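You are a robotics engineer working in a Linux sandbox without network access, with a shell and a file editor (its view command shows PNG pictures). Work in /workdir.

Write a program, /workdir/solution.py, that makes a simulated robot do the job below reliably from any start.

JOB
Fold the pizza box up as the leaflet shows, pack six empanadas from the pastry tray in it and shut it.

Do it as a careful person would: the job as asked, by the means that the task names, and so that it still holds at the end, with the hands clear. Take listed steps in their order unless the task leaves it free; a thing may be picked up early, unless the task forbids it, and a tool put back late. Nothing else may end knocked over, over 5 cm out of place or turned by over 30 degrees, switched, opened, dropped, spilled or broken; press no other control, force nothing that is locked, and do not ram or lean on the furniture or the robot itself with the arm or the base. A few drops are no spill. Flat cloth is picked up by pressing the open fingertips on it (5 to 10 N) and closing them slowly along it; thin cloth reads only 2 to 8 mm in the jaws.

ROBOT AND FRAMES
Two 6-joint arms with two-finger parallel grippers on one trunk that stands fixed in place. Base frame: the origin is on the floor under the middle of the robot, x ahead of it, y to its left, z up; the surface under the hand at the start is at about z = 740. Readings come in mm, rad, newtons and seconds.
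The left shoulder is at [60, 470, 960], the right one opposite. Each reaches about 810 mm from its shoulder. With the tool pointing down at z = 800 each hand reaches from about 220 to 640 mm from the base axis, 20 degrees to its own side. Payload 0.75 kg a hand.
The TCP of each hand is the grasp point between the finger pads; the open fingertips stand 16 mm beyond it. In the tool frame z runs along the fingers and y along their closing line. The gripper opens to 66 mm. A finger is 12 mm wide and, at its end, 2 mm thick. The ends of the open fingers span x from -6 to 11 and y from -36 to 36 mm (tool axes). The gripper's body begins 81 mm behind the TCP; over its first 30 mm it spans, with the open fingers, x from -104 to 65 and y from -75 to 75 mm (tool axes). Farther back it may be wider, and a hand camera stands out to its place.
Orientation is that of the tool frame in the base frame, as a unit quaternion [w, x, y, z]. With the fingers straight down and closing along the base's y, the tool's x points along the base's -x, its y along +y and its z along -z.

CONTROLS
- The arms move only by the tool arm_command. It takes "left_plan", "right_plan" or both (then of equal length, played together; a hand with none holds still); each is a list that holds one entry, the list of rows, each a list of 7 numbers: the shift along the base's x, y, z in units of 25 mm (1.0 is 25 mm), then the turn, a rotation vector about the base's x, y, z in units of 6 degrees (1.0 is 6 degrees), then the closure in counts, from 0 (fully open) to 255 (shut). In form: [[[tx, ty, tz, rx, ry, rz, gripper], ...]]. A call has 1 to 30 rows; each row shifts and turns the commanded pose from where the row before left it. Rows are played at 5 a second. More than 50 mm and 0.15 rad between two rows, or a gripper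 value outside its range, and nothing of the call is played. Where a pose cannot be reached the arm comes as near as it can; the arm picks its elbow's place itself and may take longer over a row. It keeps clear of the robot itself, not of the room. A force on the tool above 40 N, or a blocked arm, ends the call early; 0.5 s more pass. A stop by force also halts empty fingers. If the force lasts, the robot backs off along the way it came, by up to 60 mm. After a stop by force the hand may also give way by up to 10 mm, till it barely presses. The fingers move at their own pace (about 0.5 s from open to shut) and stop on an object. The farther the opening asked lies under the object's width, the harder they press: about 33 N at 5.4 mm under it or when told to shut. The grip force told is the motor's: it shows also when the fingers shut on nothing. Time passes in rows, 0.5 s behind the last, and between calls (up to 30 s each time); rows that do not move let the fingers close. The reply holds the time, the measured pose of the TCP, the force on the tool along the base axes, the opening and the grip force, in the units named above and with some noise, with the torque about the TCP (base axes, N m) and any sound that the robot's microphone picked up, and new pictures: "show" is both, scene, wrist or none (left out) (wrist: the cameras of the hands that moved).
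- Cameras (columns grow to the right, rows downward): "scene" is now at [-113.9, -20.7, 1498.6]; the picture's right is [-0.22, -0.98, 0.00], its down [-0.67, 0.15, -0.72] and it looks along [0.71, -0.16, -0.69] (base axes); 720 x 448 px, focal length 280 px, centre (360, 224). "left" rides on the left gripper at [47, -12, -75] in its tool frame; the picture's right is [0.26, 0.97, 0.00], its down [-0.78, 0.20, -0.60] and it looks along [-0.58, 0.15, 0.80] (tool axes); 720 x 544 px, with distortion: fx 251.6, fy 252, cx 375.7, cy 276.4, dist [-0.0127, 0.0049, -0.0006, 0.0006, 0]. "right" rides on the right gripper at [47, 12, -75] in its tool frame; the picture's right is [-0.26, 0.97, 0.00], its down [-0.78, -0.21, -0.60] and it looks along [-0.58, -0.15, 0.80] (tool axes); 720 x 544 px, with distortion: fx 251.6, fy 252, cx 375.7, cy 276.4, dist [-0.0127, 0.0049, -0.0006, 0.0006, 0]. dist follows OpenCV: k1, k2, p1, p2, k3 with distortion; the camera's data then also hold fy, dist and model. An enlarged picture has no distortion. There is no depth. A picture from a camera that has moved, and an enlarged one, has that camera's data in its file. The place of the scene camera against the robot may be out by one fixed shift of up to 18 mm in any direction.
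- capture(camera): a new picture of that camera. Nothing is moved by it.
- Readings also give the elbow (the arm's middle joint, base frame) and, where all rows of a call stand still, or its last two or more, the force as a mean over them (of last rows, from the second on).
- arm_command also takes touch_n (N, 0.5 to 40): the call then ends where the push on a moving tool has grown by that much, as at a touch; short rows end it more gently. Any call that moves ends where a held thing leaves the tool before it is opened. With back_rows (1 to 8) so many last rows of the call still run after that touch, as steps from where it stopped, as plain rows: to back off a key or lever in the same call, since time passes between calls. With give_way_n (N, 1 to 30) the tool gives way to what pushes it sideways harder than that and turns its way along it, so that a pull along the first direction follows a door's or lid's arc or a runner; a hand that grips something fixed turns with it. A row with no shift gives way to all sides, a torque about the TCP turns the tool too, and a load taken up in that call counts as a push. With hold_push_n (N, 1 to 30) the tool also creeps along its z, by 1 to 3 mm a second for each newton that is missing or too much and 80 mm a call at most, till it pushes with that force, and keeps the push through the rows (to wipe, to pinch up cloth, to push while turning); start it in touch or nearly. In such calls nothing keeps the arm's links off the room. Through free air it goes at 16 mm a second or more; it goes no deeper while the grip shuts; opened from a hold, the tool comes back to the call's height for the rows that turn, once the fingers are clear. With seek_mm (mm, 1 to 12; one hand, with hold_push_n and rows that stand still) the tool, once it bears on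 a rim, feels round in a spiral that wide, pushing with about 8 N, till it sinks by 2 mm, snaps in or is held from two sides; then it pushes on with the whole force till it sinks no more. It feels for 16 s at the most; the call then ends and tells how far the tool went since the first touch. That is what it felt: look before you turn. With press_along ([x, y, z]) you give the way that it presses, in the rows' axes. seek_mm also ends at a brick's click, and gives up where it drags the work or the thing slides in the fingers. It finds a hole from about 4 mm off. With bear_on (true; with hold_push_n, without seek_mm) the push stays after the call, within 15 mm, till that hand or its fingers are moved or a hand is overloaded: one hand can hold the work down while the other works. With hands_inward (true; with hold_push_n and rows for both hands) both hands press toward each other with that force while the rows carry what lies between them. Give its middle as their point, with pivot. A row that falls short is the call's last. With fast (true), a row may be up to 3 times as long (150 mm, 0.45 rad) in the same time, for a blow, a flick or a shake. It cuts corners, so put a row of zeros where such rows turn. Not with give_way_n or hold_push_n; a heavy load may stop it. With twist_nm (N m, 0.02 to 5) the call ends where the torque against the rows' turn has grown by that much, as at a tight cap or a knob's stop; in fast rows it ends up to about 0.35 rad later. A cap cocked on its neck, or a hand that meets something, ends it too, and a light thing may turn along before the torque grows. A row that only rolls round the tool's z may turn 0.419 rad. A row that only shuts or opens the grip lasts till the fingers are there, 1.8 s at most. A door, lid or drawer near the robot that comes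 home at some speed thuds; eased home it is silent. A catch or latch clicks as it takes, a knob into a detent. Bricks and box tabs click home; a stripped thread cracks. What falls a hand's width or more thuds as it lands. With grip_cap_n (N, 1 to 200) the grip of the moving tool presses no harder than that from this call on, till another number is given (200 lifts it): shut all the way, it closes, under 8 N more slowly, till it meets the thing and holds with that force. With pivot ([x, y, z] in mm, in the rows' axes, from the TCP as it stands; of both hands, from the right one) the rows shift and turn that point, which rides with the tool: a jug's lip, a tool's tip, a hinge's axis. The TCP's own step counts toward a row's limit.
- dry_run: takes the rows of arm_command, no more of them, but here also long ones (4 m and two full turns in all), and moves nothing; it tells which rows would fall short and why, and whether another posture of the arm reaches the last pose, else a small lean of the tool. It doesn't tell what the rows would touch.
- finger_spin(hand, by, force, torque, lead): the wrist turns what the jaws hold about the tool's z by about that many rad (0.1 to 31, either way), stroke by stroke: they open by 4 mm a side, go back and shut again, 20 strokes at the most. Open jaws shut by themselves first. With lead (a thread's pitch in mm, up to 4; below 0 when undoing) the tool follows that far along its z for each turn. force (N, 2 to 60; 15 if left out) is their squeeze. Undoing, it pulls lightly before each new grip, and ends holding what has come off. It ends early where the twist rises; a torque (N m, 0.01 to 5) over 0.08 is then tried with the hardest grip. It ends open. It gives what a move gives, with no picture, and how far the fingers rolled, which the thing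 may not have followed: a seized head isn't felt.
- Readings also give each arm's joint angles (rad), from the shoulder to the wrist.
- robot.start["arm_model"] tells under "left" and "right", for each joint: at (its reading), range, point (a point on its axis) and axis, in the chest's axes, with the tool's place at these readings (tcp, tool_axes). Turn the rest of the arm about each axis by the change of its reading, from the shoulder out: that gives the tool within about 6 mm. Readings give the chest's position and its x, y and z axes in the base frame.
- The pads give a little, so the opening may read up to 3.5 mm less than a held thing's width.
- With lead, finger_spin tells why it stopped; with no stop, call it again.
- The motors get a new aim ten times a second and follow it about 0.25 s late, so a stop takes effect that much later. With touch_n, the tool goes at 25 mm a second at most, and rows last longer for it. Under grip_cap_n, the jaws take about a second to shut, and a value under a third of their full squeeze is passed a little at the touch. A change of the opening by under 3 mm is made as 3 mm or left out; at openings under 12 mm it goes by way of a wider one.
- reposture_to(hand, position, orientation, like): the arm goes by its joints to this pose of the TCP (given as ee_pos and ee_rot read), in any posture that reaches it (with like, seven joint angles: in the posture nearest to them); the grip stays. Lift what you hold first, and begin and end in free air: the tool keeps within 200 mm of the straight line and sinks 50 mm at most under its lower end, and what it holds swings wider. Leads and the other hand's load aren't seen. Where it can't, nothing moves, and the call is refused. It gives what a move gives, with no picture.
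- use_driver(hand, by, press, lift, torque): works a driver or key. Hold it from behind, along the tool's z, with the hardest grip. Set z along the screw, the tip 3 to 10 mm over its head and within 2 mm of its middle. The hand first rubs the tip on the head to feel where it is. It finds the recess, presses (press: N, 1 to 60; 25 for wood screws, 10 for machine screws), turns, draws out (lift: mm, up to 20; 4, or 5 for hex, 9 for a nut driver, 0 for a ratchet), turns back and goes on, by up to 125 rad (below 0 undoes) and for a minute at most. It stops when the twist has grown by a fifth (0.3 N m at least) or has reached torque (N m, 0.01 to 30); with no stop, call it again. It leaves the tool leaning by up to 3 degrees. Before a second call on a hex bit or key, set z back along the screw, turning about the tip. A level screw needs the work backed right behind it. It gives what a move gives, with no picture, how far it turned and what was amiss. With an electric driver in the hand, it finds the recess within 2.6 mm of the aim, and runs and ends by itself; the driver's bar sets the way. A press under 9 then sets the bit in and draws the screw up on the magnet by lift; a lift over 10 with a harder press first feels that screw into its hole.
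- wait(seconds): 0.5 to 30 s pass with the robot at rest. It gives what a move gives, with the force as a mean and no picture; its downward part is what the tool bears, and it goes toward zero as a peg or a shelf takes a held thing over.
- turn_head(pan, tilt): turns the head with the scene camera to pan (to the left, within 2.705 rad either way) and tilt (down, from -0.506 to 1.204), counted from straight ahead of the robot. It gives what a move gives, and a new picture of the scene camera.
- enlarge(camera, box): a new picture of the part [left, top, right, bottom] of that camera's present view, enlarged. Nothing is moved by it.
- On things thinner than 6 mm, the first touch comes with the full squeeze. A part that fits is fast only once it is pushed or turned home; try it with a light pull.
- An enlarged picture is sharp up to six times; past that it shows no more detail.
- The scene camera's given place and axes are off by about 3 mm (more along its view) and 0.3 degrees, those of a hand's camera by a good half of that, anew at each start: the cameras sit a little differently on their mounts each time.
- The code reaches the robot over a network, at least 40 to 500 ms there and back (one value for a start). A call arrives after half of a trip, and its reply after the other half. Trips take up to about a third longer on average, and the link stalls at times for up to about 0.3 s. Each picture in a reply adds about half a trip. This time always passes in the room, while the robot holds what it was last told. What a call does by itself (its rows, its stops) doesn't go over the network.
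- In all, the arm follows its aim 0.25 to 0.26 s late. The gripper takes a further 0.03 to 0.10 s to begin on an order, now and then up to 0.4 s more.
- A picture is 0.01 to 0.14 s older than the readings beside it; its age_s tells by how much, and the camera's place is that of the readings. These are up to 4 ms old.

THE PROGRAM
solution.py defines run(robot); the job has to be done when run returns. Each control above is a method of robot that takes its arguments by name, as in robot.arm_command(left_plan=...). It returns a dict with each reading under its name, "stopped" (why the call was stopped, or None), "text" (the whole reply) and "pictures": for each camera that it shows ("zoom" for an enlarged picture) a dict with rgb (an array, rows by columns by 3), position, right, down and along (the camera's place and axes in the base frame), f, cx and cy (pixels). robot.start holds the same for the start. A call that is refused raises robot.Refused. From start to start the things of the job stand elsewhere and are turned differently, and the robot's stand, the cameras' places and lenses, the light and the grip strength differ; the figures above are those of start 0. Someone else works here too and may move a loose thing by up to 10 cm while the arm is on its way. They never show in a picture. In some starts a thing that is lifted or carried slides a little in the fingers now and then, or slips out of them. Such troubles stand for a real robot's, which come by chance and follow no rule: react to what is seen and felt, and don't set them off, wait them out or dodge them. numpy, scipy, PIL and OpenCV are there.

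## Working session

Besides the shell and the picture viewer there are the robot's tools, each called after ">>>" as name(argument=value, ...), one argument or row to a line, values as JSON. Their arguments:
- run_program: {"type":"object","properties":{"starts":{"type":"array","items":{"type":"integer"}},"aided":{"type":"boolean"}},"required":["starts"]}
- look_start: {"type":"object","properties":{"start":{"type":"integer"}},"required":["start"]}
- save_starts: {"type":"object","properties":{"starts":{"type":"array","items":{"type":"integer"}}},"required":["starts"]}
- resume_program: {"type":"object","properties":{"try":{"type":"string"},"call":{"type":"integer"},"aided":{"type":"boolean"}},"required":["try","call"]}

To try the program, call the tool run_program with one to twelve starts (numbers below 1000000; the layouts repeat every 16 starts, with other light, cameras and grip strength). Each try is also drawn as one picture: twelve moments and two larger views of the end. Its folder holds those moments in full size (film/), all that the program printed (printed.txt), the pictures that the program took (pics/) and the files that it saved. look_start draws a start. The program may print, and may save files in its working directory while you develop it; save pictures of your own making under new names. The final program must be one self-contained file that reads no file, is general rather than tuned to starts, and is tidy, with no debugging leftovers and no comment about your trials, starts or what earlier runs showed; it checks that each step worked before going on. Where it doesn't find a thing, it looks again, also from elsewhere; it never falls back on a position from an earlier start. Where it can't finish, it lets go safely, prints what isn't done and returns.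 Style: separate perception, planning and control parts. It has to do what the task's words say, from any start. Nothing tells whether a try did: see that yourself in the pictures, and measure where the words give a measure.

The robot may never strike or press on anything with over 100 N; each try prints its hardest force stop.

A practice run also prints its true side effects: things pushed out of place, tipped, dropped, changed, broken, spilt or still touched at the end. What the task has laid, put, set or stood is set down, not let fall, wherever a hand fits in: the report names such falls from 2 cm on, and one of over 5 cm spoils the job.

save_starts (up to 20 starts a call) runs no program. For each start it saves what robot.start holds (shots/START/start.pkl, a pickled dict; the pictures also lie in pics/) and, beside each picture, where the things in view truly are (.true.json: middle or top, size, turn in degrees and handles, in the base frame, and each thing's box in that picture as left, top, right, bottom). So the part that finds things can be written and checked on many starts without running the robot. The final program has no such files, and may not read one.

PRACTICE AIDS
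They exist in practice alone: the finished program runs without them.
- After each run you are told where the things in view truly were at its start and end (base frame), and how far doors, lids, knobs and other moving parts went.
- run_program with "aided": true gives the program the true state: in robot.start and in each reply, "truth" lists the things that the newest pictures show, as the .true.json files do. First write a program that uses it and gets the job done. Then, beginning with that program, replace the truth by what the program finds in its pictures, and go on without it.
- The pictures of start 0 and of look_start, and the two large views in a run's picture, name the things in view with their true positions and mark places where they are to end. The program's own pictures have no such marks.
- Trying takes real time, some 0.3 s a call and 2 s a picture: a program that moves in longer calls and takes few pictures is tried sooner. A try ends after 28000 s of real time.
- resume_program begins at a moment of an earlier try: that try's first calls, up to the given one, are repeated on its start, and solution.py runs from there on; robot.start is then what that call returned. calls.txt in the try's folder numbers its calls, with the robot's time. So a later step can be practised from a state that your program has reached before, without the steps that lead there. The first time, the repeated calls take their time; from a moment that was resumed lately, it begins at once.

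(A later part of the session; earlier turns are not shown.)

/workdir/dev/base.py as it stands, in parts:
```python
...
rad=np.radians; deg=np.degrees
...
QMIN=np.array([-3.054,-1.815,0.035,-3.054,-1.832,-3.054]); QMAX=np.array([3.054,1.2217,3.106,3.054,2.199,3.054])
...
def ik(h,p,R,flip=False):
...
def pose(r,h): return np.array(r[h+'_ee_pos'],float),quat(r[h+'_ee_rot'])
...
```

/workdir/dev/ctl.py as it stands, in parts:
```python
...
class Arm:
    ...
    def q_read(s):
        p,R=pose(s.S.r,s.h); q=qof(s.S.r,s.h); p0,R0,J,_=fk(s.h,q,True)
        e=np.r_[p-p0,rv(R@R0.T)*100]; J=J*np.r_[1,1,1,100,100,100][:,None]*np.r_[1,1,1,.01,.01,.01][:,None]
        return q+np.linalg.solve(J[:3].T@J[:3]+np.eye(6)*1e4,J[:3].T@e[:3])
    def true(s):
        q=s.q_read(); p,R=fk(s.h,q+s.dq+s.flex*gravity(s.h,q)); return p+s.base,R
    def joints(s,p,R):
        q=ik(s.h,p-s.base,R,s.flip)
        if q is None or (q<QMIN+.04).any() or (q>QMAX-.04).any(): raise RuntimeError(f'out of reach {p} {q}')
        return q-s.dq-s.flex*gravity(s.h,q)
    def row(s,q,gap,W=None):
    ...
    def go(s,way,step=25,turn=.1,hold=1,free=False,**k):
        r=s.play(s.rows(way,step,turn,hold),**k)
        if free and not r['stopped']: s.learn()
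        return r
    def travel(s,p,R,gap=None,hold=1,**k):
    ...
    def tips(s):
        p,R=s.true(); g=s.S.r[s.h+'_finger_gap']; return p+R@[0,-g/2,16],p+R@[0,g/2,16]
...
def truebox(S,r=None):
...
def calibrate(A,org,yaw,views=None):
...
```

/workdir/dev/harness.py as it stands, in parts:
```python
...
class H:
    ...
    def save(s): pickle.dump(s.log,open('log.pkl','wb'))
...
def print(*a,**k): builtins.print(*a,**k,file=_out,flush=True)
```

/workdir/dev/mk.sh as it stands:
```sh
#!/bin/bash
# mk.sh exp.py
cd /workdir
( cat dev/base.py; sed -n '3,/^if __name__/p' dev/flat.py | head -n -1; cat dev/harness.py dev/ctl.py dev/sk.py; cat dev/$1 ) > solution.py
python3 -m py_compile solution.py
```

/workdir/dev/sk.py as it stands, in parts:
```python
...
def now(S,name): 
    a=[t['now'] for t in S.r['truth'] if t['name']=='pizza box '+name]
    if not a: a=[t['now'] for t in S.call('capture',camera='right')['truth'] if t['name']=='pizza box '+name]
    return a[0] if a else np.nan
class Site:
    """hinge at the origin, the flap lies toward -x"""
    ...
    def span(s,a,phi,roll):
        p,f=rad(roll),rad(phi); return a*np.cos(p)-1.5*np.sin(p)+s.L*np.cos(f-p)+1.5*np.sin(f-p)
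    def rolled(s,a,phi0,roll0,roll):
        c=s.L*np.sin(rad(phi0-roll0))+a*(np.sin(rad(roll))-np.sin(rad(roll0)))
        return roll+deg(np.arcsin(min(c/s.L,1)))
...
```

View /workdir/start0/pics/000_scene.png

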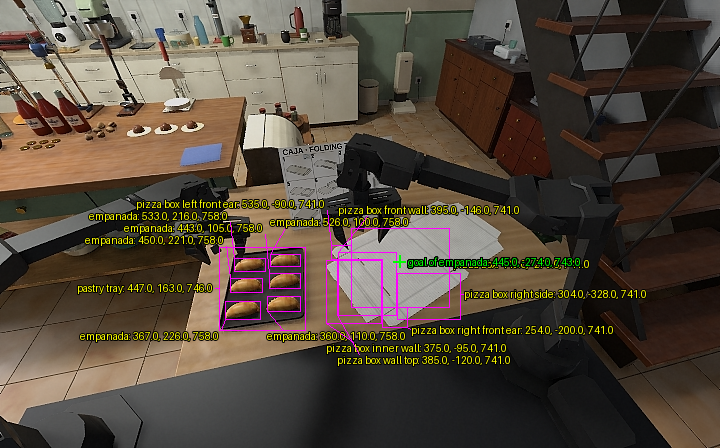

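```bash
cd /workdir; ls runs; for r in runs/019* runs/020* runs/021* runs/022*; do echo == $r; cut -c1-150 $r/out.txt | head -42; done
```

```text
002_start0
003_start0
004_start0
005_start0
006_start0
006_start1
006_start14
006_start7
007_start0
008_start0
009_start0
010_start0
011_start1
012_start1
013_start1
014_start1
015_start1
016_start4
017_start4
018_start0
019_start0
020_start0
021_start1
022_start1
== runs/019_start0
--- -1 -60 15 8 -2.8
down A [-116.84    3.09] B [-182.69    0.44] roll -2.3 gap 65.9 0.1 F [-0.29  1.73 21.6 ] T -0.39  
shut A [-116.95    3.12] B [-177.91    0.94] roll -2.0 gap 61.0 8.9 F [-8.71 -0.02 29.2 ] T -0.5  
roll A [-116.98    3.19] B [-177.77    3.97] roll 0.7 gap 60.8 9.0 F [-8.36  0.06 23.5 ] T -0.79 rs=3.8 
roll A [-116.87    3.47] B [-177.18    8.24] roll 4.5 gap 60.5 8.2 F [-7.48 -0.72 21.9 ] T -0.87 rs=8.6 
roll A [-116.46    3.74] B [-176.01   12.5 ] roll 8.4 gap 60.2 7.4 F [-6.87 -0.53 21.2 ] T -0.93 rs=13.6 
roll A [-116.51    3.63] B [-172.39   15.81] roll 12.3 gap 57.2 0.1 F [-5.45 -0.76 22.4 ] T -0.54  
roll A [-116.48    3.95] B [-170.62   21.77] roll 18.2 gap 57.0 0.1 F [-3.91  1.   19.1 ] T -0.49  
roll A [-116.29    4.15] B [-168.24   27.61] roll 24.3 gap 57.0 0.0 F [-3.27  0.96 18.7 ] T -0.51  
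roll A [-116.19    4.27] B [-165.11   32.95] roll 30.4 gap 56.7 0.0 F [-3.78  1.59 18.9 ] T -0.43  
open A [-107.     39.97] B [-168.59   62.57] roll 20.1 gap 65.6 0.1 F [ 5.24  0.2  -2.4 ] T 0.11  
--- -1 -60 15 8 -3.6
down A [-117.42    3.53] B [-182.95    0.36] roll -2.8 gap 65.6 0.3 F [-0.92 -0.71 28.4 ] T 0.92  
shut A [-119.52    3.13] B [-178.56    0.49] roll -2.6 gap 59.1 0.1 F [-10.66  -0.35  29.  ] T -0.48  
roll A [-119.18    3.44] B [-176.98    4.19] roll 0.7 gap 57.8 5.7 F [-10.72  -2.15  24.4 ] T -0.76 rs=4.1 
roll A [-119.03    3.48] B [-176.36    7.98] roll 4.5 gap 57.5 4.7 F [-8.75 -2.06 23.2 ] T -0.81 rs=8.6 
roll A [-118.78    3.7 ] B [-175.66   12.13] roll 8.4 gap 57.5 5.1 F [-9.81 -1.75 22.2 ] T -0.85 rs=12.3 
roll A [-118.63    3.75] B [-172.48   15.43] roll 12.2 gap 55.1 0.0 F [-4.91 -0.77 19.9 ] T -0.5  
roll A [-118.35    3.95] B [-170.68   21.21] roll 18.2 gap 55.1 0.1 F [-6.01 -1.09 18.7 ] T -0.46  
roll A [-118.21    4.07] B [-167.6    26.66] roll 24.6 gap 54.3 0.1 F [-6.03 -0.33 20.1 ] T -0.4  
roll A [-118.06    4.28] B [-164.9    31.74] roll 30.4 gap 54.3 0.0 F [-6.9  1.3 19. ] T -0.33  
open A [-104.87   39.12] B [-166.82   61.59] roll 19.9 gap 65.9 0.1 F [ 4.47  0.72 -1.6 ] T 0.13  
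--- -1 -60 22 12 -3.2
down A [-116.38    3.59] B [-181.1     0.49] roll -2.7 gap 64.8 0.2 F [ 7.06 -0.64 24.  ] T 0.56  
shut A [-120.06    3.08] B [-179.42    0.75] roll -2.2 gap 59.4 4.8 F [-8.52 -0.07 31.7 ] T -0.78  
roll A [-119.94    3.08] B [-179.04    3.95] roll 0.8 gap 59.1 9.5 F [-9.93 -0.37 32.3 ] T -0.98 rs=4.2 
roll A [-119.79    3.17] B [-178.7     7.86] roll 4.6 gap 59.1 8.2 F [-8.9   0.08 30.5 ] T -0.99 rs=8.8 
roll A [-119.55    3.32] B [-177.48   12.18] roll 8.7 gap 58.6 7.2 F [-8.97 -0.11 29.4 ] T -1.06 rs=13.9 
roll A [-119.35    3.5 ] B [-176.23   16.27] roll 12.7 gap 58.3 5.5 F [-8.3   1.03 30.1 ] T -0.98 rs=18.8 
roll A [-119.3     3.83] B [-171.62   21.13] roll 18.3 gap 55.1 0.1 F [-5.29 -0.06 26.3 ] T -0.62 rs=3.0 
roll A [-119.18    4.03] B [-169.38   26.75] roll 24.4 gap 55.1 0.0 F [-2.75  0.66 23.5 ] T -0.54 rs=3.0 
roll A [-118.86    4.22] B [-165.85   31.82] roll 30.4 gap 54.5 0.1 F [-3.72  0.4  24.5 ] T -0.47 rs=3.0 
STOP stopped in row 1 (right hand): the force on the tool passed its limit at 54 N (the readings are from after the stop); the commanded pose is now t
open A [-102.05   43.56] B [-164.23   64.47] roll 18.6 gap 65.6 0.0 F [ 4.83  0.24 -1.9 ] T 0.15 rs=3.0 
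--- -1 -60 22 12 -2.2
down A [-115.15    3.17] B [-181.      0.87] roll -2.0 gap 65.9 1.7 F [ 3.96 -1.67 23.  ] T -0.97 rs=3.0 
shut A [-116.18    3.22] B [-178.25    1.26] roll -1.8 gap 62.1 9.8 F [-7.47  0.15 28.  ] T -0.86 rs=3.3 
roll A [-116.3     3.19] B [-178.39    3.78] roll 0.5 gap 62.1 9.7 F [-8.13  0.09 27.3 ] T -0.91 rs=6.2 
roll A [-115.69    3.47] B [-177.31    8.11] roll 4.3 gap 61.8 9.6 F [-5.44 -0.43 29.9 ] T -0.82 rs=11.3 
roll A [-115.53    3.39] B [-176.45   12.51] roll 8.5 gap 61.6 9.8 F [-6.68 -1.66 29.1 ] T -0.79 rs=16.7 
roll A [-115.74    3.62] B [-175.35   16.58] roll 12.3 gap 61.0 10.0 F [-5.18 -0.32 24.2 ] T -0.99 rs=21.5 
roll A [-115.5    3.8] B [-172.61   22.82] roll 18.4 gap 60.2 9.5 F [-5.84 -1.99 26.6 ] T -0.83 rs=29.5 
== runs/020_start0
--- right side 28 18 -2.3 [0]
down A [10.6 -0.3  3. ] B [-55.2  -0.8   0.7] roll -2.0 g 65.9 0.1 F [ 5.  0. 24.] T -1.07 [0.0]
shut A [ 9.2 -0.4  2.9] B [-52.6  -1.    0.9] roll -1.9 g 61.8 16.4 F [-3. -1. 32.] T -0.95 [0.2]
roll A [ 9.4 -0.2  3.3] B [-52.2  -0.8   5.7] roll 2.3 g 61.6 16.3 F [-5. -2. 30.] T -1.06 [5.7]
roll A [9.5 0.  3.3] B [-50.8  -0.6  12.1] roll 8.3 g 61.0 16.4 F [-5. -2. 29.] T -1.13 [13.4]
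roll A [ 9.6 -0.1  3.3] B [-50.1  -0.5  15.1] roll 11.2 g 60.8 15.4 F [-5. -1. 29.] T -1.11 [17.1]
roll A [ 9.6 -0.1  3.5] B [-49.   -0.6  18.3] roll 14.2 g 60.5 15.1 F [-4.  0. 28.] T -1.07 [20.5]
roll A [ 7.8 -0.   3.6] B [-44.   -0.4  20.6] roll 18.2 g 54.5 0.1 F [-1.  1. 25.] T -0.68 [4.5]
open A [13.9  0.6 49.5] B [-50.7  -0.   60.9] roll 10.0 g 65.6 0.0 F [ 5. -0. -3.] T 0.12 [4.5]
--- left side 20 10 -2.3 [0, 15]
down A [11.4 -0.   4. ] B [-53.8  -0.    1.8] roll -1.9 g 65.3 0.0 F [-10.  -0.  22.] T -0.96 [0.0]
shut A [11.6 -0.3  4.3] B [-50.2  -0.3   2.1] roll -2.0 g 61.8 8.7 F [-10.  -2.  18.] T -0.77 [0.4]
roll A [12.  -0.1  4.3] B [-49.8  -0.1   6.4] roll 2.0 g 61.8 9.0 F [-7. -1. 18.] T -0.92 [5.5]
pitch A [12.  -0.3  4.5] B [-49.5  -0.3   6.7] roll 2.1 g 61.6 8.9 F [ 6.  1. 16.] T -0.52 [5.3]
roll A [12.7 -0.2  4.5] B [-48.   -0.2  13.2] roll 8.1 g 61.3 9.6 F [-7. -2. 19.] T -0.99 [12.7]
roll A [12.4  0.   4.4] B [-41.5   0.2  14.3] roll 10.4 g 54.8 0.0 F [ 0. -1. 19.] T -0.7 [0.0]
open A [ 9.1  2.5 54.6] B [-55.6   3.1  66.9] roll 10.8 g 65.9 0.1 F [-0. -0. -3.] T 0.08 [0.0]
--- left side 20 10 -2.3 [-15, 15]
down A [11.5  1.5  6.3] B [-54.    1.1   4.1] roll -1.9 g 65.6 0.1 F [-9. -1. 22.] T -0.9 [0.0]
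shut A [10.8  1.4  6.6] B [-52.1   1.    4.3] roll -2.1 g 62.9 8.1 F [-2. -2. 16.] T -0.22 [-0.0]
roll A [11.4  1.4  6.6] B [-51.2   1.    8.7] roll 2.0 g 62.6 9.8 F [-10.   0.  18.] T -0.85 [5.4]
pitch A [10.8  0.5  4.4] B [-43.2   0.2   5.4] roll 1.0 g 54.0 2.9 F [ 5.  0. 19.] T -0.67 [0.4]
roll A [11.1  0.7  4.5] B [-41.7   0.1  10.8] roll 6.8 g 53.2 0.0 F [-3.  0. 19.] T -0.79 [0.4]
open A [ 9.1 -0.2 54.5] B [-55.6  -0.4  66.7] roll 10.7 g 65.9 0.1 F [-9.  1. -1.] T -0.14 [0.4]
--- left side 28 18 -2.3 [0]
down A [11.3  0.6  4.1] B [-53.8   0.7   1.8] roll -2.0 g 65.1 0.0 F [-1.  1. 25.] T -0.73 [0.0]
shut A [11.5  0.7  4.1] B [-50.1   0.8   1.7] roll -2.3 g 61.6 16.6 F [-11.   0.  22.] T -0.89 [0.1]
roll A [11.8  0.8  4.5] B [-49.5   0.9   6.6] roll 2.0 g 61.3 15.6 F [-11.  -1.  23.] T -0.99 [5.7]
roll A [12.4  0.8  4.4] B [-48.1   0.9  12.7] roll 7.8 g 61.0 15.7 F [-9.  2. 23.] T -1.05 [13.1]
roll A [12.4  0.9  4.5] B [-47.   1.  16.] roll 11.0 g 60.5 16.1 F [-6.  1. 24.] T -1.14 [17.1]
roll A [12.6  0.6  4.7] B [-45.9   0.8  19. ] roll 13.8 g 60.2 15.8 F [-10.   1.  23.] T -1.04 [20.4]
roll A [12.5  0.8  4.4] B [-44.4   1.   22.4] roll 17.6 g 59.7 16.1 F [-9.  1. 22.] T -0.98 [25.1]
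roll A [11.4  1.1  4.7] B [-38.    1.1  25.8] roll 23.1 g 53.7 0.0 F [-5.  1. 24.] T -0.67 [7.6]
open A [ 8.8 -0.5 54.2] B [-55.9  -0.7  66.5] roll 10.7 g 65.9 0.0 F [ 7. -0. -0.] T 0.11 [7.6]
--- right lid wing 20 10 -2.3 [-15, 15]
down A [20.1  0.3  4.1] B [-45.7   0.3   1.7] roll -2.1 g 65.9 0.0 F [ 4. -3. 18.] T -0.45 [0.0]
shut A [19.6  0.6  4. ] B [-44.4   0.7   2.1] roll -1.7 g 64.0 8.7 F [-6.  1. 22.] T -0.76 [0.7]
roll A [19.7  1.1  4.2] B [-43.9   1.2   6.6] roll 2.2 g 63.7 8.0 F [-4. -2. 18.] T -0.87 [6.9]
pitch A [19.5  0.6  6.2] B [-34.7   0.3   7.7] roll 1.5 g 54.3 1.0 F [-1.  0. 17.] T -0.55 [0.8]
roll A [20.1  0.7  6.4] B [-33.8   0.5  13.4] roll 7.4 g 54.3 0.6 F [-2.  1. 18.] T -0.57 [0.8]
open A [25.6  0.7 51.2] B [-39.4   0.3  62.2] roll 9.6 g 65.9 0.2 F [ 5. -2. -2.] T 0.11 [0.8]
--- right lid wing 20 10 -2.3 [0, 15]
== runs/021_start1
--- right side
  land A [11.2 -1.9  1.2] Bz -1.2 roll -2.1 g 66.0 0.1 F [-2. -1. 37.] T -1.14  
  shut A [10.4 -1.9  0.9] Bz -1.0 roll -1.8 g 62.5 13.9 F [-7. -3. 36.] T -1.21  
  roll A [10.7 -0.9  1.8] Bz 19.7 roll 17.1 g 60.8 19.1 F [-9. -2. 32.] T -1.03 rs=24.9 
STOP stopped in row 2 (right hand): the force on the tool passed its limit at 49 N (the readings are from after the stop); the commanded pose is now t
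  open A [17.1  0.8  9.5] Bz 8.8 roll -0.6 g 65.0 0.1 F [ 4.  2. -3.] T 0.12 rs=6.7 
  land A [ 8.2 -1.5  1.7] Bz 1.2 roll -0.4 g 64.0 0.0 F [ 6.  2. 10.] T 0.12  
  shut A [ 2.6 -1.2  1.1] Bz 1.2 roll 0.1 g 58.2 4.6 F [-8.  2. 16.] T -0.15  
  roll A [3.5 0.2 3. ] Bz 34.2 roll 42.2 g 46.5 0.0 F [-7. -2. 13.] T -0.13 rs=7.1 
  open A [13.5  0.3  8.8] Bz 8.8 roll -0.0 g 65.5 0.1 F [ 4.  1. -4.] T 0.12 rs=7.1 
  land A [ 3.1 -1.1  0.9] Bz -0.2 roll -1.1 g 57.8 0.3 F [ 1. -1. 20.] T -0.53 rs=7.1 
  shut A [ 2.1 -0.8  1. ] Bz 0.4 roll -0.6 g 54.2 9.4 F [-5.  0. 16.] T -0.51 rs=7.7 
  roll A [2.2 0.3 2.3] Bz 27.9 roll 30.0 g 51.2 7.4 F [-7. -2. 20.] T -0.61 rs=42.1 
  over A [2.8 1.2 3.7] Bz 5.8 roll 19.8 g 6.2 0.1 F [-2.  0.  9.] T 0.22 rs=8.1 
  pinch A [6.  1.9 7. ] Bz 7.0 roll 0.0 g 0.0 9.2 F [-2. -1. -2.] T -0.11 rs=13.0 
  done A [15.5  0.7 76.7] Bz 76.6 roll -0.2 g 28.0 0.1 F [-0.  0. -3.] T -0.1 rs=13.0 
--- left side
  land A [10.9  1.3  2.7] Bz 0.3 roll -2.1 g 64.5 0.5 F [ 2.  1. 33.] T -0.99  
  shut A [10.3  1.1  2.7] Bz 0.2 roll -2.3 g 61.0 9.4 F [-6.  0. 24.] T -0.96  
  roll A [7.  1.4 2.9] Bz 18.1 roll 17.2 g 51.5 0.1 F [-9. -1. 22.] T -0.53  
  open A [10.1 -3.5 13.4] Bz 14.1 roll 0.6 g 65.5 0.2 F [9. 2. 1.] T 0.09  
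  land A [10.9  0.1  2.9] Bz 0.8 roll -1.9 g 64.5 0.0 F [-13.  -3.  32.] T -1.06  
  shut A [11.   0.2  2.7] Bz 0.4 roll -2.2 g 60.5 8.8 F [-11.  -4.  24.] T -0.82  
  roll A [11.7  0.1  3. ] Bz 20.2 roll 16.9 g 59.0 10.1 F [-12.  -4.  23.] T -0.85 ls=24.4 
  open A [12.3  2.9  9.3] Bz 8.9 roll -0.4 g 63.5 0.0 F [9. 2. 2.] T 0.11 ls=6.1 
  land A [11.2  0.7  2.9] Bz 2.2 roll -0.6 g 62.8 0.0 F [-10.  -1.  20.] T -0.72 ls=6.1 
  shut A [11.3  0.6  2.8] Bz 2.3 roll -0.4 g 60.2 8.6 F [-11.  -2.  17.] T -0.55 ls=6.6 
STOP stopped in row 17 (right hand): the held thing left the tool; the commanded pose is now the measured one
  roll A [11.9  1.2  3. ] Bz 35.1 roll 41.7 g 48.2 0.1 F [-0. -2.  4.] T -0.06 ls=21.7 
  open A [ 8.1 -1.1 18.2] Bz 19.8 roll 1.4 g 64.5 0.1 F [10.  2.  1.] T 0.17 ls=21.7 
  land A [10.1  2.3  2.4] Bz 1.0 roll -1.5 g 54.5 0.1 F [ 2.  1. 18.] T -0.34 ls=21.3 
  shut A [10.1  2.3  2.3] Bz 1.1 roll -1.3 g 54.0 10.7 F [-9. -1. 17.] T -0.55 ls=21.5 
  roll A [7.6 2.6 2.9] Bz 25.1 roll 29.6 g 45.0 4.4 F [-5. -0. 19.] T -0.51 ls=56.2 
  over A [8.5 1.8 2.6] Bz 6.9 roll 20.0 g 12.5 0.1 F [-1.  2. 10.] T 0.19 ls=24.4 
  pinch A [3.4 1.  4.6] Bz 4.6 roll 0.0 g 0.0 1.3 F [-1. -0. -3.] T -0.12 ls=24.4 
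  done A [15.5 -0.5 78.6] Bz 78.5 roll -0.2 g 28.0 0.2 F [ 1.  0. -3.] T 0.1 ls=23.8 
--- right front ear
rs=13.2 box[456.0, -300.0, 742.0],-180.0,t0
rs=13.2 box[456.0, -300.0, 742.0],-180.0,t0
rs=13.2 box[456.0, -300.0, 742.0],-180.0,t0
--- right back ear
rs=13.2 box[456.0, -300.0, 742.0],-180.0,t0
== runs/022_start1
--- right side
  land A [11.4 -1.8  1. ] Bz -1.5 roll -2.2 g 66.0 0.1 F [ 1. -1. 32.] T 0.01  
  shut A [ 9.7 -1.5  0.9] Bz -1.1 roll -1.9 g 62.5 16.3 F [-10.  -5.  22.] T -0.71  
  roll A [ 7.2 -0.5  1.9] Bz 17.7 roll 19.7 g 46.8 0.1 F [-4. -3. 19.] T -0.43 rs=5.7 
  open A [12.8 -1.   5.1] Bz 5.0 roll -0.1 g 65.5 0.1 F [ 3.  2. -3.] T 0.08 rs=5.7 
[ 337.9  -301.25  740.  ]
  land A [11.1 -1.4  1. ] Bz -0.3 roll -1.2 g 64.0 2.3 F [ 7.  1. 17.] T -0.57 rs=5.5 
  shut A [ 8.9 -1.4  1.1] Bz 0.2 roll -0.8 g 60.5 13.7 F [ 1. -1. 20.] T -0.71 rs=6.0 
  roll A [ 1.1 -0.2  3. ] Bz 31.9 roll 42.6 g 42.8 0.0 F [-9. -3. 19.] T -0.13 rs=7.1 
  open A [9.1 1.  5.9] Bz 6.0 roll 0.1 g 66.0 0.0 F [ 2.  2. -4.] T 0.1 rs=7.6 
[ 352.1  -300.27  740.  ]
  land A [ 3.7 -0.7  1. ] Bz 0.2 roll -0.8 g 57.8 1.3 F [ 5.  5. 18.] T -0.56 rs=7.6 
  shut A [ 1.4 -1.   1.1] Bz 0.4 roll -0.7 g 53.8 13.8 F [ 5.  3. 22.] T -0.88 rs=7.8 
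  roll A [-3.4 -0.1  2.6] Bz 26.1 roll 30.5 g 46.2 8.1 F [-7.  0. 19.] T -0.59 rs=38.0 
  over A [-7.1  0.   1.7] Bz 2.2 roll 21.2 g 1.5 0.1 F [-2.  2. 11.] T 0.28 rs=13.2 
  pinch A [2.2 0.9 5.8] Bz 6.1 roll 20.4 g 0.8 0.0 F [-1.  1. -3.] T -0.14 rs=13.2 
  done A [12.  -0.2 77. ] Bz 77.0 roll 0.0 g 27.8 0.0 F [-0. -0. -4.] T -0.08 rs=13.2 
--- left side
  land A [11.6 -0.7  2.6] Bz 0.4 roll -2.1 g 63.2 0.1 F [ 0.  0. 22.] T -0.57  
  shut A [10.9 -0.5  2.7] Bz 0.8 roll -1.8 g 61.0 13.7 F [-4. -1. 31.] T -0.72  
  roll A [10.8 -0.4  2.9] Bz 18.1 roll 19.1 g 46.5 0.0 F [-5. -1. 22.] T -0.49 ls=3.3 
  open A [11.1 -3.2 11.6] Bz 12.3 roll 0.6 g 66.0 0.1 F [9. 2. 2.] T 0.12 ls=3.3 
[ 590.   -363.81  740.  ]
  land A [14.  -2.4  2.7] Bz 1.5 roll -1.0 g 65.8 0.2 F [ 1. -1. 24.] T -0.68 ls=3.3 
  shut A [13.3 -2.5  2.7] Bz 1.5 roll -1.1 g 63.2 13.7 F [-7. -3. 24.] T -0.67 ls=3.2 
STOP stopped in row 18 (right hand): the held thing left the tool; the commanded pose is now the measured one
  roll A [11.8  1.9  3.5] Bz 32.5 roll 41.1 g 44.2 0.1 F [ 1. -0.  0.] T -0.03 ls=17.4 
```

```bash
cd /workdir; cat dev/e11.py; cat dev/e8.py; for r in runs/012* runs/013* runs/014*; do echo == $r; cut -c1-130 $r/out.txt | head -24; done
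```

```text
def run(robot):
    S=H(robot); h='right'; A=Arm(S,h,PAR[0,h])
    def attempt(name,P,ang,L,N,cap,r0,pitches,sA=-1,g=61):
        org,yaw=truebox(S); org=org+rz(rad(yaw))@[*P,0]; B=rz(rad(yaw+ang))   # hinge at origin, flap toward -x
        def tool(x,z,roll,pitch,gap,N=0,ask=None):
            R=B@ry(rad(roll))@rx(rad(pitch))@rz(rad(-90*sA))@DOWN
            d=R@[0,sA*gap/2,16]; F=np.array([0,0,-N*1.])
            return org+B@[x,0,z+6*abs(np.sin(rad(pitch)))]-d,R,gap if ask is None else ask,np.r_[F,np.cross(d,F)/1000]
        def rep(n):
            t=[B.T@(t-org) for t in A.tips()][::-sA]; a=[t['now'] for t in S.r['truth'] if t['name']=='pizza box '+name]
            print(n,'A',t[0].round(1),'B',t[1].round(1),'roll',deg(np.arctan2(t[1][2]-t[0][2],t[0][0]-t[1][0])).round(1),'g',S.r['right_finger_gap'],S.r['right_finger_force'],'F',(B.T@S.r['right_force']).round(),'T',(B.T@S.r['right_ft_torque'])[1].round(2),a)
            return a[0]
        x=g-L; print('---',name,N,cap,r0,pitches); p0=pitches[0]
        A.travel(*tool(x,40,r0,p0,g+3)[:3])
        A.go([tool(x,12,r0,p0,g+3)],free=True); A.go([tool(x,8,r0,p0,g+3)],free=True)
        A.go([tool(x,3.5,r0,p0,g+3),tool(x,3.5,r0,p0,g+3,N)],step=3,hold=2); rep('down')
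        A.go([tool(x,3.5,r0,p0,g,N,g-4)],hold=4,grip_cap_n=cap); rep('shut')
        A.go([tool(x,3.5,2,p0,g,N,g-7)],turn=rad(2),hold=0); rep('roll')
        for p in pitches[1:]:
            A.go([tool(x,3.5,2,p,g,N,g-7)],turn=rad(3),hold=0); rep('pitch')
        for roll in (8,11,14,18,24):
            A.go([tool(x,3.5,roll,pitches[-1],g,N,g-7)],turn=rad(2),hold=0)
            if rep('roll')<roll: break
        A.go([tool(x,3.5,roll,pitches[-1],g,0,g-7),tool(x,10,roll,pitches[-1],g,0,66),tool(x,50,10,0,g,0,66)],grip_cap_n=200); a=rep('open')
        A.travel(org+[-50,50,200] if org[0]>450 else org+[0,0,200],DOWN)
        return a
    A.travel(np.array([380,-300,950.]),DOWN)
    for name,P,ang,L,sA,tries in (('right side',(-126.5,-60),0,49.5,-1,((28,18,-2.3,[0]),(20,10,-2.3,[0,15]),(20,10,-2.3,[-15,15]))),
              ('left side',(126.5,-20),180,49.5,1,((20,10,-2.3,[0,15]),(20,10,-2.3,[-15,15]),(28,18,-2.3,[0]))),
              ('right lid wing',(-122,-270),0,40.3,-1,((20,10,-2.3,[-15,15]),(20,10,-2.3,[0,15])))):
        for t in tries:
            if attempt(name,P,ang,L,*t,sA=sA)>1.5: break
    S.save()
def run(robot):
    S=H(robot); h='right'; A=Arm(S,h,np.zeros(13))
    org,yaw=np.array([472.5,-325.5,740]),11.1; B=rz(rad(yaw))
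    calibrate(A,org,yaw)
    def tool(a,roll,gap):
        R=B@ry(rad(roll))@rz(rad(90))@DOWN   # tool y = -X(box)
        return org+B@a+R@[0,gap/2,-16],R,gap
    def rep(n):
        a,b=[B.T@(t-org) for t in A.tips()]
        print(n,'A',a,'B',b,'gap',S.r['right_finger_gap'],S.r['right_finger_force'],'F',B.T@S.r['right_force'],S.angles())
    Y=85
    A.travel(*tool((-118,Y,50),-15,66))
    A.go([tool((-118,Y,25),-15,66)],free=True,show='wrist'); rep('above')
    A.go([tool((-118,Y,0),-15,66)],step=4,show='wrist',touch_n=12); rep('down')
    if S.r['stopped']: print('touch')
    A.go([tool((-118,Y,-2),-15,55)],hold=3,grip_cap_n=8,show='wrist'); rep('shut')
    for roll,g in ((-10,54),(-5,53),(0,52),(5,50),(10,47),(15,44),(20,42),(22,38),(22,34),(22,30),(20,26),(15,22)):
        A.go([tool((-118,Y,-2),roll,g)],hold=1,turn=0.05,show='wrist'); rep('roll')
    A.go([tool((-118,Y,-2),10,66)],hold=3,show='wrist'); rep('open')
    S.save()
== runs/012_start1
down A [ 29.35 -60.57   5.37] B [-30.65 -60.9    5.38] gap 60.0 0.1 F [0.8 0.3 1.2]  box[456.0, -303.0, 741.0],-180.0,t0
down A [ 29.33 -60.82   3.81] B [-30.67 -61.11   3.86] gap 60.0 0.2 F [0.6 0.1 2.3]  box[456.0, -303.0, 741.0],-180.0,t0
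down A [ 29.38 -61.06   1.64] B [-30.62 -61.33   1.68] gap 60.0 0.0 F [ 1.3 -0.4  3.2]  box[456.0, -303.0, 741.0],-180.0,t0
down A [ 29.68 -61.06   1.67] B [-30.52 -61.33   1.68] gap 60.2 0.4 F [-2.4 -0.6 10.2]  box[456.0, -303.0, 741.0],-180.0,t0
drag A [-38.43 -60.58   1.71] B [-98.23 -60.33   1.24] gap 59.8 0.1 F [ 5.4  0.  -0.1]  box[429.0, -301.0, 741.0],-179.0,t0
up A [-41.41 -60.64  40.33] B [-101.41  -60.72   40.5 ] gap 60.0 0.1 F [-0.5  0.2 -3.5]  box[429.0, -301.0, 741.0],-179.0,t0
[ 429.4 -300.8  740. ] 0.846716184270826
== runs/013_start1
down A [ 28.36 -60.67   2.58] B [-31.64 -60.84   2.83] gap 60.0 0.1 F [ 0.7 -0.3  1.2]  box[456.0, -303.0, 741.0],-180.0,t0
push A [ 29.25 -60.57   1.79] B [-31.25 -60.8    1.86] gap 60.5 1.7 F [-1.5 -0.8 12.3]  box[456.0, -303.0, 741.0],-180.0,t0
drag A [-27.96 -56.62   4.49] B [-86.68 -56.84   1.55] gap 58.8 0.0 F [ 9.7 -0.2 11. ]  box[411.0, -299.0, 741.0],-180.0,t0
time_s: 12.0
left_ee_pos: [388.3, 154.7, 982.6]
left_ee_rot: [-0.005, 0.001, 1.0, 0.005]
left_force: [-1.3, 1.5, -0.9]
left_ft_torque: [-0.09, -0.08, 0.02]
left_finger_gap: 66.0
left_finger_force: 0.0
left_joint angles: [0.764, 0.356, 0.0, 1.34, 0.0, 1.459, 0.763]
left_elbow: [175.9, 359.0, 1220.1]
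right_ee_pos: [400.3, -357.7, 759.9]
right_ee_rot: [-0.005, 0.728, -0.686, 0.015]
right_force: [9.7, -0.2, 11.0]
right_ft_torque: [-0.14, 0.38, 0.08]
right_finger_gap: 58.8
right_finger_force: 0.0
right_joint angles: [0.332, 0.442, 0.0, 2.091, -0.042, 0.585, -1.265]
right_elbow: [231.9, -411.0, 1206.0]
right joints allow a turn about the tool's z of: [4.189, -1.745]
chest position: [0.1, 0.1, 960.0]
chest axes: [[1.0, 0.0, 0.0], [0.0, 1.0, -0.0002], [0.0, 0.0002, 1.0]]
head pan, tilt: [-0.262, 0.96]
== runs/014_start1
down A [ 29.28 -60.22   3.37] B [-30.72 -60.3    3.33] gap 60.0 0.0 F [1.5 0.4 1.3]  box[456.0, -303.0, 741.0],-180.0,t0
push A [ 29.75 -60.3    1.87] B [-30.75 -60.48   1.69] gap 60.5 0.2 F [-2.1 -0.5 12.3]  box[456.0, -303.0, 741.0],-180.0,t0
drag A [-60.67 -57.06   3.92] B [-119.62  -57.15    1.52] gap 59.0 0.0 F [ 8.7 -0.4  9.5]  box[386.0, -299.0, 741.0],-180.0,t0
up A [-62.11 -59.96  42.33] B [-122.11  -60.46   42.19] gap 60.0 0.1 F [-0.4  0.2 -2.8]  box[385.0, -299.0, 741.0],-180.0,t0
[ 385.2 -299.   740. ] 0.47863556977372945
down A [-88.34  -9.6   42.61] B [-150.72   -8.38   21.09] gap 66.0 0.0 F [ 4.31  1.66 -0.9 ]  box[385.0, -299.0, 741.0],-180.0,t0
shut A [-90.62 -14.68  40.37] B [-136.06  -13.84   24.93] gap 48.0 0.0 F [-0.5  0.  -3.5]  box[385.0, -299.0, 741.0],-180.0,t0
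roll A [-89.48 -12.73  44.8 ] B [-135.95  -11.6    32.84] gap 48.0 0.0 F [-0.41 -0.8  -4.3 ]  box[385.0, -299.0, 741.0],-180.0,t0
roll A [-92.08 -15.01  45.51] B [-139.47  -13.87   38.  ] gap 48.0 0.0 F [-2.41 -1.58 -3.5 ]  box[385.0, -299.0, 741.0],-180.0,t0
roll A [-91.91 -12.99  48.68] B [-139.77  -12.01   45.27] gap 48.0 0.1 F [-2.62 -2.48  0.2 ]  box[385.0, -299.0, 741.0],-180.0,t0
roll A [-95.62 -15.79  43.86] B [-143.59  -14.91   45.34] gap 48.0 0.0 F [-2.92 -2.38  1.1 ]  box[385.0, -299.0, 741.0],-180.0,t0
roll A [-96.42 -15.2   45.86] B [-141.13  -14.42   50.92] gap 45.0 0.0 F [-4.42 -1.96  1.  ]  box[385.0, -299.0, 741.0],-180.0,t0
roll A [-96.06 -16.76  44.81] B [-137.15  -16.04   53.49] gap 42.0 0.2 F [-3.11 -1.47  0.4 ]  box[385.0, -299.0, 741.0],-180.0,t0
roll A [-96.28 -15.89  46.11] B [-132.03  -15.48   53.48] gap 36.5 0.1 F [-4.22 -2.06  0.2 ]  box[385.0, -299.0, 741.0],-180.0,t0
roll A [-95.58 -16.47  46.13] B [-125.45  -16.16   52.29] gap 30.5 0.0 F [-3.31 -1.67  0.7 ]  box[385.0, -299.0, 741.0],-180.0,t0
roll A [-95.8  -15.61  45.61] B [-117.14  -15.24   48.24] gap 21.5 0.1 F [ 3.82  1.97 -1.6 ]  box[385.0, -299.0, 741.0],-180.0,t0
roll A [-95.61 -15.5   45.44] B [-111.1   -15.22   45.93] gap 15.5 0.1 F [ 3.12  2.07 -2.1 ]  box[385.0, -299.0, 741.0],-180.0,t0
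roll A [-95.63 -15.95  45.26] B [-104.43  -15.85   45.51] gap 8.8 0.0 F [-2.92 -2.08  0.4 ]  box[385.0, -299.0, 741.0],-180.0,t0
open A [-94.37 -16.66  43.28] B [-160.34  -15.94   45.22] gap 66.0 0.1 F [ 3.12  1.97 -2.2 ]  box[385.0, -299.0, 741.0],-180.0,t0
```

```bash
cd /workdir; python3 - <<'E'
s=open('dev/ctl.py').read()
s=s.replace("""        q=ik(s.h,p-s.base,R,s.flip)
        if q is None or (q<QMIN+.04).any() or (q>QMAX-.04).any(): raise RuntimeError(f'out of reach {p} {q}')
""","""        qs=[ik(s.h,p-s.base,R,f) for f in (False,True)]
        qs=[q for q in qs if q is not None and (q>QMIN+.04).all() and (q<QMAX-.04).all()]
        if not qs: raise RuntimeError(f'out of reach {p} {ik(s.h,p-s.base,R)}')
        q=min(qs,key=lambda q:abs(q-s.q).sum())
""")
open('dev/ctl.py','w').write(s)
E
cat > dev/e13.py <<'E'
def boxshift(s):
    t=[t for t in s.S.r['truth'] if t['name']=='pizza box']
    if not t: return np.nan,np.nan
    return (s.B.T@(np.array(t[0]['centre'])-s.c0))[0].round(),t[0]['yaw']-s.y0
def probe(S,A,name,P,ang,L,sA,N,cap,a,Fh,rmax=38):
    s=Site(S,A,name,P,ang,L,sA); t=S.T['pizza box']; s.c0=np.array(t['centre']); s.y0=t['yaw']
    print('---',name,'N',N,'cap',cap,'a',a,'Fh',Fh)
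    def tool(x,z,roll,gap,N=0,ask=None,Fh=0):
        p,R,g,W=s.tool(x,z,roll,gap,N,ask); F=s.B@[Fh,0,0]; d=R@[0,0,16]
        return p,R,g,W+np.r_[F,np.cross(d,F)/1000]
    def rep(n):
        t=s.tips(); r=S.r; ro=np.arctan2(t[1][2]-t[0][2],t[0][0]-t[1][0]); f=now(S,name); th=rad(f)-ro
        dep=L*np.sin(th)-1.5*np.cos(th)-a*np.sin(ro)-1.5*np.cos(ro)-(t[0][2]-s.z)
        print(f" {n} A {t[0][0]:.1f},{t[0][2]-s.z:.1f} r {deg(ro):.1f} phi {f} dep {dep:.1f} g {r['right_finger_gap']} n {r['right_finger_force']} F",(s.B.T@r['right_force']).round()[[0,2]],*boxshift(s),'q5',int(deg(A.q[4])))
        return f
    r0=-2.4; g=s.span(a,0,r0); g0=min(66,g+3)
    A.travel(*s.tool(a,70,r0,g0)[:3]); A.go([s.tool(a,12,r0,g0)],free=True); A.go([s.tool(a,5,r0,g0)],free=True)
    A.go([s.tool(a,0,r0,g0),s.tool(a,0,r0,g0,12)],step=3,hold=1); s.z=s.tips()[0][2]
    A.go([s.tool(a,0,r0,g0,N*.75)],hold=2); k=.75*np.clip(N/S.r['right_force'][2],.7,1.4); N*=k; rep('land')
    A.go([tool(a,0,r0,g,N,g-6,Fh)],hold=4,grip_cap_n=cap); rep('shut')
    for r in [2,8,14,20,26,32,38,44]:
        if r>rmax: break
        g=s.span(a,s.rolled(a,0,r0,r),r); A.go([tool(a,0,r,g,N,g-9,Fh)],hold=0,turn=rad(3)); last=r
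        if rep('roll')<r-3 or S.r['stopped']: break
    else: r=last
    if not S.r['stopped']:
        r=last; g=S.r['right_finger_gap']; rb=max(5,r-15)
        A.go([tool(a,0,rb,g,N,g+2),tool(a,0,rb,66,N*.7)],hold=1); rep('back')
        A.go([tool(a,0,rb,66),tool(a,15,rb,66)],hold=0)
    A.go([s.tool(a,70,0,66)],grip_cap_n=200,show='wrist'); rep('open')
def run(robot):
    S=H(robot); h='right'; A=Arm(S,h,np.zeros(13)); org,yaw=truebox(S)
    calibrate(A,org,yaw)
    for args in (('right side',(-126.5,30),0,49.5,-1,28,12,11,0),('left side',(126.5,60),180,49.5,1,28,12,11,6),
                 ('right lid wing',(-122,-270),0,40.3,-1,28,12,18,6),('wall top',(0,160.9),-90,53.6,-1,28,12,7,6),('lid flap',(-40,-374),90,41.2,1,28,15,18,0)):
        try: probe(S,A,*args)
        except RuntimeError as e: print(e); A.cmd=pose(S.r,h); A.q=A.q_read(); A.goal=A.true(); break
    S.save()
E
bash dev/mk.sh e13.py
```

```text
(no output)
```

>>> run_program(
  starts=[3],
  aided=true,
)

```text
start 3: the program ran to its end; ended at 129 s after 76 calls; force stops 2, the hardest at 40 N; side effects: none; picture: runs/023_start3/film.png
truly, at the start (base frame, mm): pizza box middle [447.0, -328.0, 741.0], turned -178.0 degrees; empanada middle [448.0, 58.0, 758.0], turned -75.0 degrees; pizza box inside top [447.0, -330.0, 743.0], turned -178.0 degrees; empanada middle [367.0, 41.0, 758.0], turned -81.0 degrees; empanada middle [529.0, 75.0, 758.0], turned -82.0 degrees; empanada middle [506.0, 189.0, 758.0], turned -76.0 degrees; empanada middle [343.0, 155.0, 758.0], turned -74.0 degrees; empanada middle [424.0, 172.0, 758.0], turned -80.0 degrees; pastry tray middle [437.0, 115.0, 746.0], turned -78.0 degrees; pizza box right front ear middle [291.0, -197.0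, 741.0], turned to 0.0 degrees (shut 90.0, open 0.0); pizza box wall top middle [440.0, -164.0, 741.0], turned to -0.0 degrees (shut 90.0, open 0.0); pizza box inner wall middle [439.0, -137.0, 741.0], turned to 0.0 degrees (shut 90.0, open 0.0); pizza box front wall middle [442.0, -192.0, 741.0], turned to -0.0 degrees (shut 90.0, open 0.0); pizza box right side middle [296.0, -334.0, 741.0], turned to 0.0 degrees (shut 90.0, open 0.0); pizza box left front ear middle [592.0, -185.0, 741.0], turned to 0.0 degrees (shut 90.0, open 0.0); pizza box right back ear middle [302.0, -470.0, 741.0], turned to 0.0 degrees (shut 90.0, open 0.0)
truly, at the end (base frame, mm): pizza box middle [447.0, -338.0, 742.0], turned -178.0 degrees; empanada middle [448.0, 58.0, 758.0], turned -75.0 degrees; pizza box inside top [447.0, -340.0, 743.0], turned -178.0 degrees; empanada middle [367.0, 41.0, 758.0], turned -81.0 degrees; empanada middle [529.0, 75.0, 758.0], turned -82.0 degrees; empanada middle [506.0, 189.0, 758.0], turned -76.0 degrees; empanada middle [343.0, 155.0, 758.0], turned -74.0 degrees; empanada middle [424.0, 172.0, 758.0], turned -80.0 degrees; pizza box lid flap middle [464.0, -731.0, 742.0], turned to 1.4 degrees (shut 90.0, open 0.0); pizza box lid middle [458.0, -605.0, 741.0], turned to 0.0 degrees (shut 90.0, open 0.0); pizza box right lid wing middle [317.0, -614.0, 743.0], turned to 5.1 degrees (shut 90.0, open 0.0); pizza box left lid wing middle [600.0, -602.0, 742.0], turned to 0.0 degrees (shut 90.0, open 0.0); pizza box back wall middle [453.0, -474.0, 741.0], turned to 0.0 degrees (shut 90.0, open 0.0); pizza box right back ear middle [303.0, -480.0, 748.0], turned to 0.0 degrees (shut 90.0, open 0.0); pizza box left back ear middle [604.0, -467.0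, 742.0], turned to 0.1 degrees (shut 90.0, open 0.0); pastry tray middle [437.0, 115.0, 746.0], turned -78.0 degrees
truly, parts that move: pizza box right front ear turns from 90 (shut) to 0 (open) degrees: 0 at the start, 0 to 0 on the way, -0 at the end; pizza box wall top turns from 90 (shut) to 0 (open) degrees: -0 at the start, -0 to 9.6 on the way, 0.2 at the end; pizza box inner wall turns from 90 (shut) to 0 (open) degrees: 0 at the start, -0.1 to 9 on the way, -0 at the end; pizza box front wall turns from 90 (shut) to 0 (open) degrees: -0 at the start, -0.1 to 0.1 on the way, -0 at the end; pizza box right side turns from 90 (shut) to 0 (open) degrees: 0 at the start, 0 to 40.9 on the way, 16.2 at the end; pizza box left front ear turns from 90 (shut) to 0 (open) degrees: 0 at the start, 0 to 0 on the way, 0 at the end; pizza box right back ear turns from 90 (shut) to 0 (open) degrees: 0 at the start, 0 to 0 on the way, 0 at the end; pizza box left side turns from 90 (shut) to 0 (open) degrees: 0 at the start, 0 to 9.7 on the way, 0 at the end
```

```bash
cd /workdir; cat $(ls -d runs/* | tail -1)/out.txt | cut -c1-170
```

```text
cal 6 [ 0.71 -0.07 -0.08 -4.19  0.14 -3.68 -0.87  6.71 -0.74  0.06 -0.1   0.22 -0.02  2.01  0.74 -2.12] rms 0.59
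--- right side N 28 cap 12 a 11 Fh 0
 land A 12.7,0.0 r -2.7 phi 0.0 dep -0.2 g 65.6 n 0.1 F [ 5. 23.] 0.0 0.0 q5 24
 shut A 11.1,-0.3 r -2.5 phi 0.2 dep 0.1 g 60.1 n 11.6 F [ 1. 31.] -1.0 0.0 q5 24
 roll A 11.0,-0.1 r 1.8 phi 5.6 dep 0.0 g 60.0 n 10.8 F [-3. 24.] -1.0 0.0 q5 30
 roll A 11.0,0.1 r 7.8 phi 13.1 dep 0.0 g 59.4 n 9.6 F [-5. 23.] -1.0 0.0 q5 38
 roll A 11.1,0.2 r 13.7 phi 20.4 dep 0.1 g 58.9 n 10.0 F [-4. 24.] -1.0 0.0 q5 45
 roll A 11.1,0.0 r 20.0 phi 28.0 dep 0.2 g 58.1 n 11.4 F [-6. 24.] -1.0 0.0 q5 53
 roll A 10.8,0.2 r 26.3 phi 35.4 dep -0.0 g 56.9 n 9.7 F [-4. 24.] -1.0 0.0 q5 60
 roll A 8.2,0.5 r 32.2 phi 40.9 dep -1.5 g 53.8 n 9.5 F [-8. 24.] -1.0 0.0 q5 68
 roll A 5.4,0.6 r 37.9 phi 16.2 dep -28.2 g 44.9 n 0.1 F [-7. 20.] 2.0 0.0 q5 75
 back A 7.8,0.3 r 23.6 phi 16.2 dep -14.0 g 63.7 n 0.1 F [ 2. 18.] 4.0 0.0 q5 57
 open A 13.1,69.8 r -0.1 phi 16.2 dep -58.9 g 65.8 n 0.1 F [ 4. -2.] 7.0 0.0 q5 41
--- left side N 28 cap 12 a 11 Fh 6
 land A 11.0,-0.0 r -2.0 phi 0.0 dep -0.8 g 65.5 n 0.0 F [-6. 19.] 0.0 0.0 q5 76
STOP stopped in row 4 (right hand): the force on the tool passed its limit at 40 N (the readings are from after the stop); the commanded pose is now the measured one
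 shut A 10.9,0.3 r -2.2 phi 0.2 dep -0.8 g 61.5 n 0.9 F [0. 4.] -1.0 0.0 q5 76
 roll A 10.9,0.1 r 1.9 phi 4.4 dep -1.3 g 53.4 n 6.1 F [-16.  23.] 7.0 0.0 q5 67
 roll A 12.8,0.5 r 6.9 phi 9.7 dep -2.4 g 52.9 n 5.6 F [-15.  19.] 9.0 0.0 q5 56
 roll A 13.5,0.5 r 12.8 phi 0.0 dep -16.8 g 48.8 n 0.1 F [-10.  20.] 9.0 0.0 q5 46
 back A 17.1,0.4 r 3.8 phi 0.0 dep -7.4 g 66.0 n 0.0 F [10. 14.] 13.0 1.0 q5 62
 open A 4.2,83.5 r 1.1 phi 0.0 dep -87.7 g 66.0 n 0.1 F [10. -0.] 12.0 0.0 q5 80
--- right lid wing N 28 cap 12 a 18 Fh 6
 land A 16.6,-0.0 r -2.2 phi 0.0 dep -0.7 g 61.7 n 1.6 F [ 1. 16.] 0.0 0.0 q5 24
 shut A 17.6,-0.7 r -2.1 phi 0.1 dep -0.1 g 59.2 n 11.0 F [-15.  30.] 1.0 0.0 q5 25
 roll A 17.7,-0.5 r 2.4 phi 6.7 dep -0.2 g 59.0 n 10.6 F [-15.  29.] 1.0 0.0 q5 30
 roll A 17.7,-0.5 r 8.4 phi 15.5 dep -0.1 g 58.4 n 10.5 F [-14.  28.] 1.0 0.0 q5 38
 roll A 18.9,0.0 r 13.6 phi 5.1 dep -13.2 g 46.8 n 0.1 F [-5. 20.] 1.0 1.0 q5 46
 back A 20.0,-0.0 r 5.3 phi 5.1 dep -4.8 g 65.9 n 0.1 F [ 5. 18.] 2.0 1.0 q5 34
 open A 21.9,71.3 r -0.3 phi 5.1 dep -70.4 g 66.0 n 0.0 F [ 4. -2.] 3.0 1.0 q5 42
--- wall top N 28 cap 12 a 7 Fh 6
 land A 8.4,-0.2 r -2.2 phi 0.0 dep -0.5 g 65.5 n 0.0 F [-2. 20.] 0.0 0.0 q5 56
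STOP stopped in row 4 (right hand): the force on the tool passed its limit at 40 N (the readings are from after the stop); the commanded pose is now the measured one
 shut A 8.5,0.2 r -2.4 phi 0.2 dep -0.5 g 63.1 n 0.0 F [2. 2.] 1.0 0.0 q5 56
 roll A 4.6,-0.3 r 1.9 phi 2.8 dep -2.0 g 56.6 n 11.4 F [-13.  28.] 1.0 0.0 q5 51
 roll A 6.8,0.1 r 7.6 phi 6.1 dep -5.4 g 56.4 n 9.8 F [-11.  17.] 4.0 0.0 q5 47
 roll A 7.4,-0.1 r 13.6 phi 9.6 dep -8.3 g 56.1 n 9.6 F [-10.  18.] 4.0 0.0 q5 43
 back A 10.6,0.2 r 4.7 phi 0.2 dep -8.0 g 66.0 n 0.1 F [6. 8.] 7.0 0.0 q5 49
 open A 2.4,79.5 r 1.0 phi 0.2 dep -83.4 g 66.0 n 0.1 F [ 2. -3.] 7.0 0.0 q5 62
--- lid flap N 28 cap 15 a 18 Fh 0
 land A 17.2,-0.2 r -1.8 phi 0.1 dep -0.9 g 62.4 n 1.0 F [ 2. 25.] 0.0 0.0 q5 49
 shut A 16.7,-0.6 r -1.9 phi 0.1 dep -0.4 g 57.4 n 9.2 F [ 2. 37.] 0.0 0.0 q5 48
 roll A 17.0,0.1 r 2.4 phi 6.3 dep -1.0 g 56.9 n 22.7 F [ 1. 26.] 0.0 0.0 q5 45
 roll A 17.0,0.2 r 8.2 phi 14.8 dep -1.0 g 56.3 n 22.3 F [ 0. 27.] 0.0 0.0 q5 40
 roll A 14.3,0.6 r 14.1 phi 1.4 dep -17.0 g 48.4 n 0.0 F [ 1. 23.] -3.0 0.0 q5 36
 back A 19.2,0.4 r 5.5 phi 1.4 dep -8.0 g 66.0 n 0.0 F [ 6. 13.] 2.0 -1.0 q5 42
 open A 14.9,69.5 r 0.8 phi 1.4 dep -72.3 g 66.0 n 0.0 F [ 1. -4.] 1.0 -1.0 q5 56
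```

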